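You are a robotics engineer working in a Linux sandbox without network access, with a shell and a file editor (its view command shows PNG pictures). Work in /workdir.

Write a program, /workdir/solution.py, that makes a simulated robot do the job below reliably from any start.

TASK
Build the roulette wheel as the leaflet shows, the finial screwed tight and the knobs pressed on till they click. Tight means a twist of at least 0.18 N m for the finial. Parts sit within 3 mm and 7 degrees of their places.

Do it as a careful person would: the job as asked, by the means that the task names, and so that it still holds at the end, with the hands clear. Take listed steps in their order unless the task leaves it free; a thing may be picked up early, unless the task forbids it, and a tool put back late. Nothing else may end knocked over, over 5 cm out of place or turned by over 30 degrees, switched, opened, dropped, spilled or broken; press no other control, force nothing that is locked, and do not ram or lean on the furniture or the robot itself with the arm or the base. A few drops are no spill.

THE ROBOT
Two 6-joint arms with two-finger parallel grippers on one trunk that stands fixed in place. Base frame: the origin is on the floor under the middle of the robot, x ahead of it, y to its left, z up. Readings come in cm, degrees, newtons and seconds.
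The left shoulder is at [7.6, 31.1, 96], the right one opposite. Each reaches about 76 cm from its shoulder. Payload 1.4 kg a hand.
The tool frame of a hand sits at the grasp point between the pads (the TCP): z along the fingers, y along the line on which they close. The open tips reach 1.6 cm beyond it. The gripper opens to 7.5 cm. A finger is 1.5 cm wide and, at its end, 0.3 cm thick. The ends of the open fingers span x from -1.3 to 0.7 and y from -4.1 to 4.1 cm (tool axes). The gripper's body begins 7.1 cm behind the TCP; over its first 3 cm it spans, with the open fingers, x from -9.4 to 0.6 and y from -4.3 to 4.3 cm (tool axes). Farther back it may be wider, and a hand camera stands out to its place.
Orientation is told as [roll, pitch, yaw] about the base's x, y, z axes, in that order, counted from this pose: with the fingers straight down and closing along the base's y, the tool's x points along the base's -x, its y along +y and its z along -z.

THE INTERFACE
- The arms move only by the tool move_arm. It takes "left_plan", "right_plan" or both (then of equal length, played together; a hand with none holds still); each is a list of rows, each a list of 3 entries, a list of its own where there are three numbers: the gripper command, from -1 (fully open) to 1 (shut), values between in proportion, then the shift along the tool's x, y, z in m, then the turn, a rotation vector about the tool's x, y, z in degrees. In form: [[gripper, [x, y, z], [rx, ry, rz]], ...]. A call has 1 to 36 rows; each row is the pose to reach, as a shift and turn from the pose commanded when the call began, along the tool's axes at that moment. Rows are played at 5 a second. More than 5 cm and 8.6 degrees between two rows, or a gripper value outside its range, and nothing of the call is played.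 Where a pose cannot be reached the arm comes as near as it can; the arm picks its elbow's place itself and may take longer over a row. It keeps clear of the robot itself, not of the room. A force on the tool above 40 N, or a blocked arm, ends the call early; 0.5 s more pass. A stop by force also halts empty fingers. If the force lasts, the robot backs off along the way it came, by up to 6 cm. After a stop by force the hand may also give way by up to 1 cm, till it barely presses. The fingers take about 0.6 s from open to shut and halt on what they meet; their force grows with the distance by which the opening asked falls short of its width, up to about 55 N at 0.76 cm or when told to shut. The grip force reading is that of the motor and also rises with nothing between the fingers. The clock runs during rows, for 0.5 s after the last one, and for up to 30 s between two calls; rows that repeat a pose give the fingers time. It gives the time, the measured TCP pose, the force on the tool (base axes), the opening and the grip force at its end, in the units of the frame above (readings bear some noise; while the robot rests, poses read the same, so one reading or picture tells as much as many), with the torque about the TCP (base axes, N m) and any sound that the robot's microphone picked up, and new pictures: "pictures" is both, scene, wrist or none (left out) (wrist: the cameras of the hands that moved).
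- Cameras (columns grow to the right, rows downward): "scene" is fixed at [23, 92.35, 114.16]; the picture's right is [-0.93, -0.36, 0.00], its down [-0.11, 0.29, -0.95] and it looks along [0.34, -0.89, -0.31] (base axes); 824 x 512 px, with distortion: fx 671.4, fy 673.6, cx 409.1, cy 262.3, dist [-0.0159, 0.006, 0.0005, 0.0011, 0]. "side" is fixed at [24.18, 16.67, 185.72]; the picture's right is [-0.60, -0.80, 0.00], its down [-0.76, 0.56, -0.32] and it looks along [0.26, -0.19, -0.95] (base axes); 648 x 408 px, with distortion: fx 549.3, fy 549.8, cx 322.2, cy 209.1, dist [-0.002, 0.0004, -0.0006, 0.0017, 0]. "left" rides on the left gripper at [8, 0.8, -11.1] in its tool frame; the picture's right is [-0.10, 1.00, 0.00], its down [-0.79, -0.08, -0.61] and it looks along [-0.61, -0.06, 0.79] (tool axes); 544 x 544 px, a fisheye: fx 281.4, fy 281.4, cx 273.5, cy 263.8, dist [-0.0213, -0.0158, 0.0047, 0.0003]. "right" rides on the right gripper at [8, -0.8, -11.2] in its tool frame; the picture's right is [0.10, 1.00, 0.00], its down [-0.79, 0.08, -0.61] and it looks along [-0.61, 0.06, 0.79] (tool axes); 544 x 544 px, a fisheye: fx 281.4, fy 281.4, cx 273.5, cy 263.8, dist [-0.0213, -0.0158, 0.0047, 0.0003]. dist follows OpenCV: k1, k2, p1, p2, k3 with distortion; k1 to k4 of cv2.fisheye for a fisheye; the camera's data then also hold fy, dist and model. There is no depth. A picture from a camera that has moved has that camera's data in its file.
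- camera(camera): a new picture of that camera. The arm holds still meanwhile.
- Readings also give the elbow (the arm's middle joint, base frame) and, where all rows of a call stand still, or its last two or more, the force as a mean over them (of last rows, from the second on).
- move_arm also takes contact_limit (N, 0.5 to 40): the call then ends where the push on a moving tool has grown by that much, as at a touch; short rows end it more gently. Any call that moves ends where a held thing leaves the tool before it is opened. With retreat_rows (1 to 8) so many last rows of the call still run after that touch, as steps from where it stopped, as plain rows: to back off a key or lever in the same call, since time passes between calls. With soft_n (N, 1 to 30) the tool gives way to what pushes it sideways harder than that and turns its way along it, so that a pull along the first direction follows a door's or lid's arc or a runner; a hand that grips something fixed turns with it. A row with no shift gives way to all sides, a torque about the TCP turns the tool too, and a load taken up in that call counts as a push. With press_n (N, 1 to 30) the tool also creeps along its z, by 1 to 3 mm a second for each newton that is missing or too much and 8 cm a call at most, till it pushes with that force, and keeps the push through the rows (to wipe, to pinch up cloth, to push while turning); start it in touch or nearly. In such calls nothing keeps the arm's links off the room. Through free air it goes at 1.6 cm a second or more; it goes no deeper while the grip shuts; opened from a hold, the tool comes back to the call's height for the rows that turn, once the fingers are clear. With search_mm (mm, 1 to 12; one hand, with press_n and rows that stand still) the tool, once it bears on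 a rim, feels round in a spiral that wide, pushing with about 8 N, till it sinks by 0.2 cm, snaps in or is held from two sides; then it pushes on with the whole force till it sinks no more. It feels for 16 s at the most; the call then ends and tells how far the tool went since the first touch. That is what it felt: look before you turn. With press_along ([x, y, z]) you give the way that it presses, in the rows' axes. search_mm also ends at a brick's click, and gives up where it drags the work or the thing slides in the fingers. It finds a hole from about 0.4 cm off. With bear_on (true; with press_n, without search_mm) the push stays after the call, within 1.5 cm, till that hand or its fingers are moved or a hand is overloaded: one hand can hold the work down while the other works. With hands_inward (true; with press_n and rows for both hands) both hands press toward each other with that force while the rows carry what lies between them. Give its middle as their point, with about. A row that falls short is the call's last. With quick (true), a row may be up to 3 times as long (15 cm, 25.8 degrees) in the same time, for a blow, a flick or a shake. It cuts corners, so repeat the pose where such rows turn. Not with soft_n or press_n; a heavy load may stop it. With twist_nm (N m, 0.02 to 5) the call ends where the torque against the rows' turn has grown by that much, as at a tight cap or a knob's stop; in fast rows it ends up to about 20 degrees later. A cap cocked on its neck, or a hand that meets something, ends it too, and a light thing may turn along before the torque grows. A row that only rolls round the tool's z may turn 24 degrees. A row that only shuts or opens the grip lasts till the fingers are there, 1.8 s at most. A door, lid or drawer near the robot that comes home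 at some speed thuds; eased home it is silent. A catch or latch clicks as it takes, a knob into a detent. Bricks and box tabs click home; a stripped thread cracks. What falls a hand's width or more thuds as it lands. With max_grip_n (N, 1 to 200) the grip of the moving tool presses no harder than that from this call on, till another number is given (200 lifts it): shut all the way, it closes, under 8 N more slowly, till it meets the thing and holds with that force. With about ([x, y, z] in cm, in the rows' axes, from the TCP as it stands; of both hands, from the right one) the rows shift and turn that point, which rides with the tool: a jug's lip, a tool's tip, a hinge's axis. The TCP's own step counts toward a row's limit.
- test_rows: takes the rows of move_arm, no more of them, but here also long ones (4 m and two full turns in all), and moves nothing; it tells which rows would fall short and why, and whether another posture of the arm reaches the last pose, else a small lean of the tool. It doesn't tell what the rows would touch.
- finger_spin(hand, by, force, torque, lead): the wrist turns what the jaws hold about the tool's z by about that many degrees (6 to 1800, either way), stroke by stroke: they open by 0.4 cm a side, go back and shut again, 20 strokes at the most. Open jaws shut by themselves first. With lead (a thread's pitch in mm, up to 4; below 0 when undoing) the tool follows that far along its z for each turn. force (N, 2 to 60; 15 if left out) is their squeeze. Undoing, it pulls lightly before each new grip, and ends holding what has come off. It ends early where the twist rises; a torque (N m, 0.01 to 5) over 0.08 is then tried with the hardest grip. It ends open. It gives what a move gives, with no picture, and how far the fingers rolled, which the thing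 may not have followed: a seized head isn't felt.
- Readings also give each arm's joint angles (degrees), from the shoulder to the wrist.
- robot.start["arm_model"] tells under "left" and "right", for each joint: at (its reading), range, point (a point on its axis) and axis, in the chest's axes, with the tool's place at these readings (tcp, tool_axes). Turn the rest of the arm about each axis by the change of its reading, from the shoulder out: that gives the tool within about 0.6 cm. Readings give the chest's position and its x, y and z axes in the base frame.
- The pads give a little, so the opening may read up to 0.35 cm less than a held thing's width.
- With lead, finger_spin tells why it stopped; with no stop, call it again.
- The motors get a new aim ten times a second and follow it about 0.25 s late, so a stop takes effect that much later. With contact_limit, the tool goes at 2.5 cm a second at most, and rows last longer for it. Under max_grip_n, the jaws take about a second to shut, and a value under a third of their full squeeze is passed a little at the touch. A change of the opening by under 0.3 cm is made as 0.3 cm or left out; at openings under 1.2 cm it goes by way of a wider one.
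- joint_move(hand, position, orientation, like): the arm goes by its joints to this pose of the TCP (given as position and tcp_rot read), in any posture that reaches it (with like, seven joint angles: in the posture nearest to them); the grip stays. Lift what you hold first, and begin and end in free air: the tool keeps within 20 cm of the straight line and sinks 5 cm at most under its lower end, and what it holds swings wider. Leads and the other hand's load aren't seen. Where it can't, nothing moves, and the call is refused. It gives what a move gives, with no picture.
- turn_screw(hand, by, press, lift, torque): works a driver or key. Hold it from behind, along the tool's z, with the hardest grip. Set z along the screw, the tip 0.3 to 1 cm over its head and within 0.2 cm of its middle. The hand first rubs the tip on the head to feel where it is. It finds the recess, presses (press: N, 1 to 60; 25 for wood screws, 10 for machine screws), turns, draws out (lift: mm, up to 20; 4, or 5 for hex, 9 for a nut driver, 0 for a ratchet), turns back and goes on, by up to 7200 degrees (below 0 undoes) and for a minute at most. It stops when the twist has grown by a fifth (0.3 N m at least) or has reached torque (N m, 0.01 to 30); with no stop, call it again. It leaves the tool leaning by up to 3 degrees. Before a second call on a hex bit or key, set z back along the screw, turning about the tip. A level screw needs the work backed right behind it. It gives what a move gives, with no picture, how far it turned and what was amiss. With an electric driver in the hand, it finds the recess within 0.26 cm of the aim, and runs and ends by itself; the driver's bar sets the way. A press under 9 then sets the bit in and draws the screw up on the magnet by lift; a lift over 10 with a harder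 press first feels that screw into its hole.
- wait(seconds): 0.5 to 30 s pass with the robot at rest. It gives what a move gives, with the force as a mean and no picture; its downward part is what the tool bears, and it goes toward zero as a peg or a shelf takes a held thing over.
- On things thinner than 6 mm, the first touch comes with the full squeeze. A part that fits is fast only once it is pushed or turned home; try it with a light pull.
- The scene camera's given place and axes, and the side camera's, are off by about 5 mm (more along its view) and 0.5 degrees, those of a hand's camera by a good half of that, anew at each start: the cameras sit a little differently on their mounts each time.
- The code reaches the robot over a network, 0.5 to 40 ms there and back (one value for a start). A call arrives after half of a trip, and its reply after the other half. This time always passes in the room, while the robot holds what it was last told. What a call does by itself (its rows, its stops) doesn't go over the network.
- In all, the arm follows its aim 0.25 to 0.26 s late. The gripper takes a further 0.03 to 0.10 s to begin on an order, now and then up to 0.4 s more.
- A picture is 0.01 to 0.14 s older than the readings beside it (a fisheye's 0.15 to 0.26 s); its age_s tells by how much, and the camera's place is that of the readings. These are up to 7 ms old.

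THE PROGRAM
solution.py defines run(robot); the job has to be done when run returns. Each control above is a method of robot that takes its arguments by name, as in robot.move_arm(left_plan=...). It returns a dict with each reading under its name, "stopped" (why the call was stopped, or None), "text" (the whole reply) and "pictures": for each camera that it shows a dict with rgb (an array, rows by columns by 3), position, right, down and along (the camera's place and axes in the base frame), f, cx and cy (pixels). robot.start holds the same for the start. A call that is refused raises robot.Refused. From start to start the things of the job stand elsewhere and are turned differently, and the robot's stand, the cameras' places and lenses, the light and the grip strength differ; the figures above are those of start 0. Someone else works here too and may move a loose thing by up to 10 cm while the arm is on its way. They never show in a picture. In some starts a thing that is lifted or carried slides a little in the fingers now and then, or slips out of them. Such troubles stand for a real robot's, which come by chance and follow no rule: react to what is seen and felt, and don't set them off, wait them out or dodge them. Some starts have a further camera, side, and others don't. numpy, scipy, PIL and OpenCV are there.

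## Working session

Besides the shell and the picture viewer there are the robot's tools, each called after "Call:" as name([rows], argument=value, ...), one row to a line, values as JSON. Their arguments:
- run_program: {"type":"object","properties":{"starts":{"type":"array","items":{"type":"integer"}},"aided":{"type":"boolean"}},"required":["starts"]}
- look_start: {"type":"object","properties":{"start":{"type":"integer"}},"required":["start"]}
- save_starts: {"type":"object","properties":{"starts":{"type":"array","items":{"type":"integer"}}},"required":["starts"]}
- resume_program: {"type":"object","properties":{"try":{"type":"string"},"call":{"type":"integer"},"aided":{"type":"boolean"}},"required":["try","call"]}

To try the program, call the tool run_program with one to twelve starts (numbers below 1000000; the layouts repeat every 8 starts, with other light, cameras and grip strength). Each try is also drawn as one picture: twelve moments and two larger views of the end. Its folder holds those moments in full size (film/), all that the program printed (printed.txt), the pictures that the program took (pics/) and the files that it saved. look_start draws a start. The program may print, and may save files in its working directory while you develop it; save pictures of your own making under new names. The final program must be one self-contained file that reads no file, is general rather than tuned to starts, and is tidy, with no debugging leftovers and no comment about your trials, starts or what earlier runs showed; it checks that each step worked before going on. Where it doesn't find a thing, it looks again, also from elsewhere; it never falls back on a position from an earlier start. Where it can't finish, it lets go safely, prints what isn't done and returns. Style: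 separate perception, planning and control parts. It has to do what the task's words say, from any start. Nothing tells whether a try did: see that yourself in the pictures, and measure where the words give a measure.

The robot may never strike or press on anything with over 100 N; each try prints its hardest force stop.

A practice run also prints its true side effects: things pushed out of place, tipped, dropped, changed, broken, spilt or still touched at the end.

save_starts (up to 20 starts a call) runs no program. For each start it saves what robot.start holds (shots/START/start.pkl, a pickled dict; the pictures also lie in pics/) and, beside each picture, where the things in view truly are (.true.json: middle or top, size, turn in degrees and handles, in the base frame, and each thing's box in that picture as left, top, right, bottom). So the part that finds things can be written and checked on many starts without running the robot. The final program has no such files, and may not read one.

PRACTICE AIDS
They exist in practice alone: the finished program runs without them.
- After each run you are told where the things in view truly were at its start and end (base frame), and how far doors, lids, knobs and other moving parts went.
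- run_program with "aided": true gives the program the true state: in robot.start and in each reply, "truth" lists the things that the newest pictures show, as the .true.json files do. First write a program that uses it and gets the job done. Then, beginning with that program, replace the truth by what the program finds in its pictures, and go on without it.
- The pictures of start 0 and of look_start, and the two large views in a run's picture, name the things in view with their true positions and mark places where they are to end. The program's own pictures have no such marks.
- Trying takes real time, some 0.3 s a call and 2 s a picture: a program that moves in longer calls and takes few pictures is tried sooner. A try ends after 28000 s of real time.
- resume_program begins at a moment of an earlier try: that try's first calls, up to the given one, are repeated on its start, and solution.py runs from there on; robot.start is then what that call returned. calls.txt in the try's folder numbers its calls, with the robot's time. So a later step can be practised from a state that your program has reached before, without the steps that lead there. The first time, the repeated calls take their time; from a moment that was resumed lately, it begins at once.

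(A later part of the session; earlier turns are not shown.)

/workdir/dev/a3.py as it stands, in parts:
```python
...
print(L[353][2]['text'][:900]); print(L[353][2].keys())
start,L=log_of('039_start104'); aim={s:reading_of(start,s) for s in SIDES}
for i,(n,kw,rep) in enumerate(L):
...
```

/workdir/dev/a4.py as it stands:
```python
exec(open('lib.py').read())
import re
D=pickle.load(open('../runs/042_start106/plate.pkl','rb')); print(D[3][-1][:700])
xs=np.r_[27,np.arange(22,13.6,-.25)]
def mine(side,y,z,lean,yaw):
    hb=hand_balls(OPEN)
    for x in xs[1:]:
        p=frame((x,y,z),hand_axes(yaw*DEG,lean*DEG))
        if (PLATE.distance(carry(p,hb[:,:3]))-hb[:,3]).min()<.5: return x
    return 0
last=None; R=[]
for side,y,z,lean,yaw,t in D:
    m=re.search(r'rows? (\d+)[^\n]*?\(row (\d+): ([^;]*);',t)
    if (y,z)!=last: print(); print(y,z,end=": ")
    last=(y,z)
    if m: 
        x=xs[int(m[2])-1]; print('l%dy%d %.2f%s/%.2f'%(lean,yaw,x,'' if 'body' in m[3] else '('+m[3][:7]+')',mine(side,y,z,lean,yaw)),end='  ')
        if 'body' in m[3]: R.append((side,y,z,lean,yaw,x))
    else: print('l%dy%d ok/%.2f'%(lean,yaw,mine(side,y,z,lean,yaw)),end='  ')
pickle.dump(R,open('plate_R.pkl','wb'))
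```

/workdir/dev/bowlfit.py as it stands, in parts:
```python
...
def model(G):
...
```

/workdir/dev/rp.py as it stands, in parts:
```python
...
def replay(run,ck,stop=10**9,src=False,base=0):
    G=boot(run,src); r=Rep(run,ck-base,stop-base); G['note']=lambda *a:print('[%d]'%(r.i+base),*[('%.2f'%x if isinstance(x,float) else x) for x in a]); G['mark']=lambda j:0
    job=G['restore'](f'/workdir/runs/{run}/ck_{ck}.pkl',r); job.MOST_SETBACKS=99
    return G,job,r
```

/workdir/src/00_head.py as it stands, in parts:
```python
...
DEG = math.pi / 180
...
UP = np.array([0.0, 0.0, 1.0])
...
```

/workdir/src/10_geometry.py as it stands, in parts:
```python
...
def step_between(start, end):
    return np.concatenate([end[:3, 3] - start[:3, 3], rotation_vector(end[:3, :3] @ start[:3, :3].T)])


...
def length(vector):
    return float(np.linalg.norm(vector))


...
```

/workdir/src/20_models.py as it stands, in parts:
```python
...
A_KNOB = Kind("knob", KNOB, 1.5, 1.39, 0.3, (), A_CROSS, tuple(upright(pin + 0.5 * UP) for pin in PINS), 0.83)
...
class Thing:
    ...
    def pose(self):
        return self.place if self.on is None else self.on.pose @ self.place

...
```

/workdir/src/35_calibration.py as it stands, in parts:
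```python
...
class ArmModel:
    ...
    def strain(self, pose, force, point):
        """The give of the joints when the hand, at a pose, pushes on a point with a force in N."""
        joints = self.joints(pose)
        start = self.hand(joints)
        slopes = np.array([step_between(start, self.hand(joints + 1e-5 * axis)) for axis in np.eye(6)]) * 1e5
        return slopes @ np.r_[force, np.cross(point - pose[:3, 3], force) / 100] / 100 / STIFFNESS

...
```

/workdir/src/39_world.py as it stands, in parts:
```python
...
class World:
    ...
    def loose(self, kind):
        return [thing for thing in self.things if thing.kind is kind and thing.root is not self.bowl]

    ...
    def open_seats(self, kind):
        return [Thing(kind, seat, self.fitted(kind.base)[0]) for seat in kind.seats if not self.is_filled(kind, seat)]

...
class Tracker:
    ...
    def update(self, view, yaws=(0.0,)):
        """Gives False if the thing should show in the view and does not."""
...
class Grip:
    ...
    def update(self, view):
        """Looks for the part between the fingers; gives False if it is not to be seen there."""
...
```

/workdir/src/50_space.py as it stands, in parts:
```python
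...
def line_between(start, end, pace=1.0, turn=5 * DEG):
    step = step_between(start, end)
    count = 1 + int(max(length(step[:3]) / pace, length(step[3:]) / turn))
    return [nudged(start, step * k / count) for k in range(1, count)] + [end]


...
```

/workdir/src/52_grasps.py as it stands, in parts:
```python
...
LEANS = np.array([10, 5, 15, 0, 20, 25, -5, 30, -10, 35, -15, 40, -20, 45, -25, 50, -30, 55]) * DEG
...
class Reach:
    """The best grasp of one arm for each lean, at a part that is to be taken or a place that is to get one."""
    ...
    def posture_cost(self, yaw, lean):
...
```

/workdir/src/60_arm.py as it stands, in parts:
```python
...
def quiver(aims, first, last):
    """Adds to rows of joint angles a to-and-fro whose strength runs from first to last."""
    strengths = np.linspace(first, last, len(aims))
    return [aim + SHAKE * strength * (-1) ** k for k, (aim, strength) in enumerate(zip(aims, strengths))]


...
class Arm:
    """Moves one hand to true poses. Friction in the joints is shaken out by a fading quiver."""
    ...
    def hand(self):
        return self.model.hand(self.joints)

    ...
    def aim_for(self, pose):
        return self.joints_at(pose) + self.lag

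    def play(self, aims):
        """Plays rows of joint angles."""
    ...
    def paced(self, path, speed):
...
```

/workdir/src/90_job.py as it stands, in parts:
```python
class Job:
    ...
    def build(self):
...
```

```bash
cd /workdir/dev; sed -i 's/041_start106/042_start106/; s/if (side,z,lean)!=last: print(); print(side\[0\],z,lean,end=.: .)/if (y,z)!=last: print(); print(y,z,end=": ")/; s/last=(side,z,lean)/last=(y,z)/; s/y%d %.2f%s/l%dy%d %.2f%s/; s/%(yaw,x,/%(lean,yaw,x,/; s/y%d ok\/%.2f.%(yaw/l%dy%d ok\/%.2f'"'"'%(lean,yaw/' a4.py; python a4.py | sed 's/\.00//g'
```

```text
right hand would fall short: row 19, 20, 21, 22, 23, 24, 25, 26, 27, 28, 29, 30, 31, 32, 33, 34, 35 (row 19: the arm would meet the robot's body; short by 0.5 cm and 0.0 degrees; no clear posture reaches the last pose from here)

-20 76: l-30y0 14.75/15.75  l-20y0 15.50/16.25  l-20y-20 17.25/18  l-20y25 17.75/18.50  l-10y0 16/16.75  l0y0 18.75/22  l0y-20 18.75/22  l0y25 19.25/22  l15y0 27/22  l15y-20 27/22  l15y25 27/22  
-20 80: l-30y0 17.25/17.75  l-20y0 17/17.25  l-10y0 16.75/17.25  l0y0 16.75/17.25  l15y0 20.50/18.50  
-20 84: l-30y0 17.25/17.75  l-20y0 17.25/17.50  l-20y-20 18.50/18.75  l-20y25 18.75/19  l-10y0 17/17.25  l0y0 16.75/17  l0y-20 18.25/18.50  l0y25 19/19  l15y0 17.25/17.50  l15y-20 18.50/19  l15y25 21.75/19.50  
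-20 90: l-30y0 ok/0  l-20y0 ok/0  l-20y-20 ok/0  l-20y25 ok/0  l-10y0 ok/0  l0y0 ok/0  l0y-20 ok/0  l0y25 16/0  l15y0 ok/0  l15y-20 14.75/0  l15y25 21.25/0  
-14 76: l-30y0 14.75/15.75  l-20y0 15.50/16.25  l-20y-20 17.25/18  l-20y25 17.75/18.50  l-10y0 16/16.75  l0y0 16.75/22  l0y-20 18.75/22  l0y25 19.25/22  l15y0 27/22  l15y-20 27/22  l15y25 27/22  
-14 80: l-30y0 17.25/17.75  l-20y0 17/17.25  l-10y0 16.75/17.25  l0y0 16.75/17.25  l15y0 18.25/18.50  
-14 84: l-30y0 17.50/17.75  l-20y0 17.25/17.50  l-20y-20 18.50/18.75  l-20y25 18.75/19  l-10y0 17/17.25  l0y0 16.75/17  l0y-20 18.25/18.50  l0y25 18.50/19  l15y0 17.25/17.50  l15y-20 18.75/19  l15y25 19/19.50  
-14 90: l-30y0 ok/0  l-20y0 ok/0  l-20y-20 ok/0  l-20y25 ok/0  l-10y0 ok/0  l0y0 ok/0  l0y-20 ok/0  l0y25 ok/0  l15y0 ok/0  l15y-20 ok/0  l15y25 ok/0  
-9 76: l-30y0 14.75/15.75  l-20y0 15.50/16.25  l-20y-20 17.25/18  l-20y25 17.75/18.50  l-10y0 16/16.75  l0y0 16.75/22  l0y-20 18.75/22  l0y25 19.25/22  l15y0 27/22  l15y-20 27/22  l15y25 27/22  
-9 80: l-30y0 17.25/17.75  l-20y0 17/17.25  l-10y0 16.75/17.25  l0y0 16.75/17.25  l15y0 18.25/18.50  
-9 84: l-30y0 17.50/17.75  l-20y0 17.25/17.50  l-20y-20 18.50/18.75  l-20y25 18.75/19  l-10y0 17/17.25  l0y0 16.75/17  l0y-20 18.25/18.50  l0y25 18.50/19  l15y0 17.25/17.50  l15y-20 18.75/19  l15y25 19/19.50  
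-9 90: l-30y0 ok/0  l-20y0 ok/0  l-20y-20 ok/0  l-20y25 ok/0  l-10y0 ok/0  l0y0 ok/0  l0y-20 ok/0  l0y25 ok/0  l15y0 ok/0  l15y-20 ok/0  l15y25 ok/0  
-5 76: l-30y0 14.75/15.75  l-20y0 15.50/16.25  l-20y-20 17.25/18  l-20y25 17.75/18.50  l-10y0 16/16.75  l0y0 16.75/22  l0y-20 18.75/22  l0y25 19.25/22  l15y0 27/22  l15y-20 27/22  l15y25 27/22  
-5 80: l-30y0 17/17.75  l-20y0 17/17.25  l-10y0 16.75/17.25  l0y0 16.75/17.25  l15y0 18.25/18.50  
-5 84: l-30y0 17.50/17.75  l-20y0 17.25/17.50  l-20y-20 18.50/18.75  l-20y25 18.75/19  l-10y0 17/17.25  l0y0 16.75/17  l0y-20 18.25/18.50  l0y25 18.50/19  l15y0 17.25/17.50  l15y-20 18.75/19  l15y25 19/19.50  
-5 90: l-30y0 ok/0  l-20y0 ok/0  l-20y-20 ok/0  l-20y25 ok/0  l-10y0 ok/0  l0y0 ok/0  l0y-20 ok/0  l0y25 ok/0  l15y0 ok/0  l15y-20 ok/0  l15y25 ok/0  
0 76: l-30y0 14.75/15.75  l-20y0 15.50/16.25  l-20y-20 17.25/18  l-20y25 17.75/18.50  l-10y0 16/16.75  l0y0 16.75/22  l0y-20 18.75/22  l0y25 19.25/22  l15y0 27/22  l15y-20 27/22  l15y25 27/22  
0 80: l-30y0 17.25/17.75  l-20y0 17/17.25  l-10y0 16.75/17.25  l0y0 16.75/17.25  l15y0 18.25/18.50  
0 84: l-30y0 17.50/17.75  l-20y0 17.25/17.50  l-20y-20 18.50/18.75  l-20y25 18.75/19  l-10y0 17/17.25  l0y0 16.75/17  l0y-20 18.25/18.50  l0y25 18.50/19  l15y0 17.25/17.50  l15y-20 18.75/19  l15y25 19/19.50  
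0 90: l-30y0 27(joint 4)/0  l-20y0 ok/0  l-20y-20 ok/0  l-20y25 27(joint 4)/0  l-10y0 ok/0  l0y0 ok/0  l0y-20 ok/0  l0y25 ok/0  l15y0 ok/0  l15y-20 ok/0  l15y25 ok/0  
5 76: l-30y0 15/15.75  l-20y0 15.50/16.25  l-20y-20 17.50/18  l-20y25 17.75/18.50  l-10y0 16/16.75  l0y0 16.75/22  l0y-20 18.75/22  l0y25 19.25/22  l15y0 27/22  l15y-20 27/22  l15y25 27/22  
5 80: l-30y0 17.25/17.75  l-20y0 17/17.25  l-10y0 16.75/17.25  l0y0 16.75/17.25  l15y0 18.25/18.50  
5 84: l-30y0 17.50/17.75  l-20y0 17.25/17.50  l-20y-20 18.50/18.75  l-20y25 27(joint 4)/19  l-10y0 17/17.25  l0y0 16.75/17  l0y-20 18.25/18.50  l0y25 18.50/19  l15y0 17.25/17.50  l15y-20 18.75/19  l15y25 19/19.50  
5 90: l-30y0 27(joint 4)/0  l-20y0 ok/0  l-20y-20 ok/0  l-20y25 27(joint 4)/0  l-10y0 ok/0  l0y0 ok/0  l0y-20 ok/0  l0y25 ok/0  l15y0 ok/0  l15y-20 ok/0  l15y25 ok/0  
```

```bash
cd /workdir/dev; cat > a5.py <<'E'
from rp import *
G,job,r=replay('039_start104',402,600); globals().update({k:v for k,v in G.items() if k[:2]!='__'})
G['note']=lambda *a:0
W={}
def settle(self,pose,within=0.05):
    for _ in range(3):
        aim = self.aim_for(pose)
        self.play(self.paced(line_between(self.hand, pose), 1.5) + quiver([aim] * 10, 1.0, 0.0))
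        self.lag = aim - self.joints
        c=step_between(self.hand,self.model.hand(aim))
        if self.grip:
            s=self.model.strain(self.hand,UP,(self.hand@self.grip.pose)[:3,3]+UP); d=step_between(self.hand,self.model.hand(self.joints+s))
            W.setdefault(self.grip.kind.name,[]).append(np.r_[c/np.repeat([1,DEG],3),d/np.repeat([1,DEG],3)])
        else: W.setdefault('free'+self.side,[]).append(np.r_[c/np.repeat([1,DEG],3),np.zeros(6)])
        if length(self.hand[:3, 3] - pose[:3, 3]) < within: break
Arm.settle=settle
try: job.build()
except End as e: print(e)
for k,v in W.items(): print(k,len(v),np.median(v,axis=0))
E
python a5.py; grep -E "stroke" ../runs/039_start104/notes.txt | cut -c1-120; sed -n '/^\[904 1356s\] PLAN/,$p' ../runs/039_start104/notes.txt | cut -c1-200
```

```text
[593 837s] stroke left 25.00 36.61 -93.39
[616 864s] stroke 0.04 2.48 [-0.02  0.01  0.03  0.03 -0.69  0.36]
[621 874s] stroke 0.03 2.41 [-0.18 -0.14  0.3  -0.56 -0.39  0.43]
[626 882s] stroke 0.05 2.44 [-0.16 -0.14  0.22 -0.54 -0.1   0.51]
[631 892s] stroke 0.06 2.44 [-0.16 -0.19  0.24 -0.54 -0.11  0.42]
[636 902s] stroke 0.07 2.44 [-0.14 -0.14  0.17 -0.44 -0.02  0.38]
[641 911s] stroke 0.05 2.48 [-0.19 -0.1   0.05 -0.35 -0.21  0.36]
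[646 920s] stroke 0.07 2.48 [-0.17 -0.14  0.1  -0.55 -0.3   0.2 ]
[651 929s] stroke 0.07 2.48 [-0.1  -0.06  0.02 -0.45 -0.31  0.3 ]
[656 938s] stroke 0.04 2.48 [-0.17 -0.12 -0.03 -0.65 -0.2   0.26]
[661 947s] stroke 0.06 2.48 [-0.14 -0.14 -0.02 -0.55 -0.21  0.26]
[666 957s] stroke 0.07 2.44 [-0.09 -0.15 -0.1  -0.74 -0.11  0.22]
[671 968s] stroke 0.07 2.44 [-0.19 -0.2  -0.08 -0.75 -0.2   0.16]
[676 978s] stroke 0.01 2.41 [-0.2  -0.15 -0.1  -0.64 -0.11  0.32]
[681 988s] stroke 0.06 2.41 [-0.16 -0.19 -0.17 -0.64 -0.09  0.51]
[686 999s] stroke 0.07 2.44 [-0.18 -0.12 -0.22 -0.65 -0.2   0.35]
[691 1009s] stroke 0.05 2.48 [-0.2  -0.2  -0.25 -0.65 -0.19  0.45]
[696 1020s] stroke 0.05 2.48 [-0.15 -0.13 -0.25 -0.65 -0.19  0.45]
[701 1032s] stroke 0.04 2.51 [-0.18 -0.16 -0.21 -0.64 -0.1   0.41]
[706 1043s] stroke 0.07 2.48 [-0.17 -0.18 -0.21 -0.74 -0.1   0.41]
[711 1053s] stroke 0.04 2.48 [-0.13 -0.18 -0.21 -0.74 -0.1   0.41]
[904 1356s] PLAN knob left 6.5 lean 40 yaws 7 14 [70.56 37.85] [46.   40.   74.32]
[907 1360s] see knob 0.98 1.00 [-0.16 -0.17 -0.38  0.04 -0.02  0.  ]
[911 1363s] see knob 0.95 1.00 [ 0.07 -0.01 -0.09 -0.04 -0.    0.  ]
[915 1366s] see knob 0.94 1.00 [ 0.05 -0.04 -0.05  0.06  0.03 -0.01]
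[916 1366s] closed knob 1.39 [0.91 0.08 2.2 ]
[919 1370s] held 0.94 0.71 [-0.18 -0.06 -0.1   0.16  0.25 -0.14]
[919 1370s] slid 0.94 0.67 [-0.26 -0.05 -0.04  0.06 -4.41 -0.05]
[922 1375s] held 0.96 0.66 [-0.02 -0.02  0.04 -0.04  0.18  0.03]
[927 1382s] set down knob [ 0.22  0.01 -0.41]
[929 1385s] TROUBLE no arm can bring the knob to its seat fetch:2453 <advance:2441 <build:2423
[934 1391s] cross 0.73 [ 0.03 -0.01 -0.01  0.26  0.22 -0.14]
[934 1392s] TROUBLE no arm can bring the knob to its seat fetch:2453 <advance:2441 <build:2423
[935 1395s] ENDTraceback (most recent call last):
  File "/workdir/dev/a5.py", line 2, in <module>
    G,job,r=replay('039_start104',402,600); globals().update({k:v for k,v in G.items() if k[:2]!='__'})
            ~~~~~~^^^^^^^^^^^^^^^^^^^^^^^^
  File "/workdir/dev/rp.py", line 26, in replay
    job=G['restore'](f'/workdir/runs/{run}/ck_{ck}.pkl',r); job.MOST_SETBACKS=99
  File "sol", line 2594, in restore
FileNotFoundError: [Errno 2] No such file or directory: '/workdir/runs/039_start104/ck_402.pkl'
```

```bash
cd /workdir/dev; ls ../runs/039_start104/ | tr '\n' ' '; sed -i 's/402,600/400,600/' a5.py; python a5.py; cat > a6.py <<'E'
from rp import *
G,job,r=replay('039_start104',929); globals().update({k:v for k,v in G.items() if k[:2]!='__'})
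W=job.world
for th in W.loose(A_KNOB)+W.open_seats(A_KNOB):
  for a in job.arms:
    R=Reach(W,a,th,0.5); print(a.side,th.point,[(round(l/DEG),round(R[l].cost,1)) for l in sorted(LEANS) if R[l].cost<9e9],'posture',[round(l/DEG) for l in sorted(LEANS) if min(R.posture_cost(y,l) for y in R.yaws)<9e9])
print(W.height,[(t.kind.name,t.point) for t in W.things if t.on is None])
E
python a6.py
```

```text
calls.txt ck_108.pkl ck_140.pkl ck_173.pkl ck_184.pkl ck_217.pkl ck_253.pkl ck_285.pkl ck_325.pkl ck_334.pkl ck_369.pkl ck_380.pkl ck_386.pkl ck_400.pkl ck_433.pkl ck_479.pkl ck_510.pkl ck_560.pkl ck_593.pkl ck_71.pkl ck_715.pkl ck_757.pkl ck_793.pkl ck_829.pkl ck_846.pkl ck_884.pkl ck_901.pkl ck_929.pkl film film.png log.pkl notes.txt pics printed.txt solution.py (600, 'move_arm')
freeleft 39 [  5.17  11.24  -8.    21.76   9.99 -38.59   0.     0.     0.     0.     0.     0.  ]
bearing 8 [  6.52  10.05  -9.04  21.73   0.86 -40.45   0.15  -0.08   0.38  -0.25  -0.45   0.  ]
freeright 10 [ 0.01 -0.03  0.12  0.05 -0.15  0.02  0.    0.    0.    0.    0.    0.  ]
rotor 16 [ 1.28  0.95  3.05  3.44 -4.32 -0.01  0.3   0.24  0.65  0.77 -0.96 -0.  ]
turret 8 [  7.99   9.48  -8.16  25.17  -1.32 -38.33   0.13  -0.07   0.4   -0.31  -0.58  -0.  ]
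cross 18 [ 10.53   8.3   -6.52  34.92  -6.32 -30.52   0.31  -0.17   0.51  -0.5   -0.93  -0.  ]
finial 11 [  8.03   9.44  -8.14  25.34  -0.8  -38.38   0.14  -0.07   0.4   -0.3   -0.58   0.  ]
left [46.22 40.01 73.91] [] posture [-30, -25, -20, -15, -10, -5, 0, 5, 10, 15, 20, 25, 30, 35, 40, 45, 50, 55]
right [46.22 40.01 73.91] [] posture []
left [46.8   8.   84.66] [(-10, np.float64(3.5)), (-5, np.float64(2.6)), (0, np.float64(1.8)), (5, np.float64(1.1)), (10, np.float64(1.3)), (15, np.float64(2.0)), (20, np.float64(2.5)), (25, np.float64(2.9)), (30, np.float64(3.4)), (35, np.float64(4.0)), (40, np.float64(4.9))] posture [-10, -5, 0, 5, 10, 15, 20, 25, 30, 35, 40]
right [46.8   8.   84.66] [] posture []
74.3176857321107 [('bowl', array([50.84,  5.91, 74.36])), ('tray', array([ 50.03, -26.99,  74.02])), ('screen', array([83.53, 15.14, 74.32])), ('knob', array([46.22, 40.01, 73.91]))]
```

```bash
cd /workdir; ls; wc -l src/*; cat dev/build.sh; cat dev/tail.py
```

```text
__pycache__
dev
m1.png
m2.png
old
pics
runs
shots
solution.py
src
start0
    24 src/00_head.py
   280 src/10_geometry.py
   257 src/20_models.py
   216 src/30_vision.py
   201 src/35_calibration.py
   184 src/37_table.py
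   116 src/39_world.py
   130 src/50_space.py
   143 src/52_grasps.py
   179 src/53_wheel.py
    58 src/55_views.py
   144 src/60_arm.py
    96 src/70_cell.py
   172 src/80_fitter.py
   169 src/85_turner.py
   153 src/90_job.py
  2522 total
#!/bin/bash
# usage: build.sh [extra code]   (dev build)
cd /workdir; (for f in src/*.py; do cat $f; echo; echo; done; cat dev/tail.py; echo "$1") > solution.py; python -m py_compile solution.py

# ---------------- dev harness ----------------
import pickle, os, time, traceback, copy, sys, glob
np.set_printoptions(precision=2,suppress=True,linewidth=200)
LOG=[]; T0=time.time(); BASE=[0]; SHOTLOG=[]
def note(*a):
    s=' '.join(('%.2f'%x if isinstance(x,float) else str(x)) for x in a)
    with open('notes.txt','a') as f: f.write('[%d %.0fs] '%(BASE[0]+len(LOG),time.time()-T0)+s+'\n')
def where(): return ' <'.join('%s:%d'%(f.name,f.lineno) for f in traceback.extract_tb(sys.exc_info()[2])[::-1][:5])
class Recorder:
    def __init__(s,robot): s._r=robot; s.start=robot.start; s.Refused=robot.Refused
    def __getattr__(s,name):
        if name.startswith('_'): raise AttributeError(name)
        f=getattr(s._r,name)
        def call(**kw):
            try: rep=f(**kw)
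            except s.Refused as e: note('REFUSED',e); raise
            keep={k:v for k,v in rep.items() if k not in('scene','side','left','right')}
            LOG.append(name)
            with open('log.pkl','ab') as g: pickle.dump((name,kw,keep),g)
            if rep.get('stopped'): note('STOPPED',name,rep['stopped'])
            if rep.get('heard'): note('HEARD',rep['heard'])
            for l in rep['text'].split('\n'):
                if 'out of reach' in l: note('SHORT',l[:200])
            return rep
        return call
def named():
    N={id(v):k for k,v in globals().items() if isinstance(v,(Shape,Lathe,Convex,Kind)) or (isinstance(v,type) and v.__module__==__name__)}
    return N
def mark(job):
    N=named()
    class Pick(pickle.Pickler):
        def persistent_id(s,o): return 'robot' if isinstance(o,Recorder) else N.get(id(o))
    n=BASE[0]+len(LOG); T=job.world.table; keep=T.views,T.points; T.views=T.points=None
    with open('ck_%d.pkl'%n,'wb') as f: Pick(f).dump(job)
    T.views,T.points=keep
def restore(path,robot):
    class U(pickle.Unpickler):
        def persistent_load(s,k): return robot if k=='robot' else globals()[k]
    job=U(open(path,'rb')).load(); T=job.world.table; T.points=T.place(np.dstack(np.meshgrid(*map(np.arange,T.SIZE)))); return job
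real_run=run
def run(robot):
    r=Recorder(robot); pickle.dump(robot.start,open('log.pkl','wb'))
    try:
        if robot.start.get('time',0)>0.5 and RESUME:
            t=robot.start['time']; path=[p for p in RESUME if abs(restore('../'+p,r).cell.link.reply['time']-t)<1.5 or len(RESUME)==1][0]
            job=restore('../'+path,r); BASE[0]=int(path.split('_')[-1][:-4]); keep=Job
            globals()['Job']=lambda robot:job; job.MOST_SETBACKS=job.setbacks+MORE
            if 'main' in globals(): return main(job)
        else: Job.MOST_SETBACKS=MORE
        real_run(r); note('END')
    except Exception: note(traceback.format_exc()); print(traceback.format_exc()[-600:])
RESUME=[]; MORE=6
```

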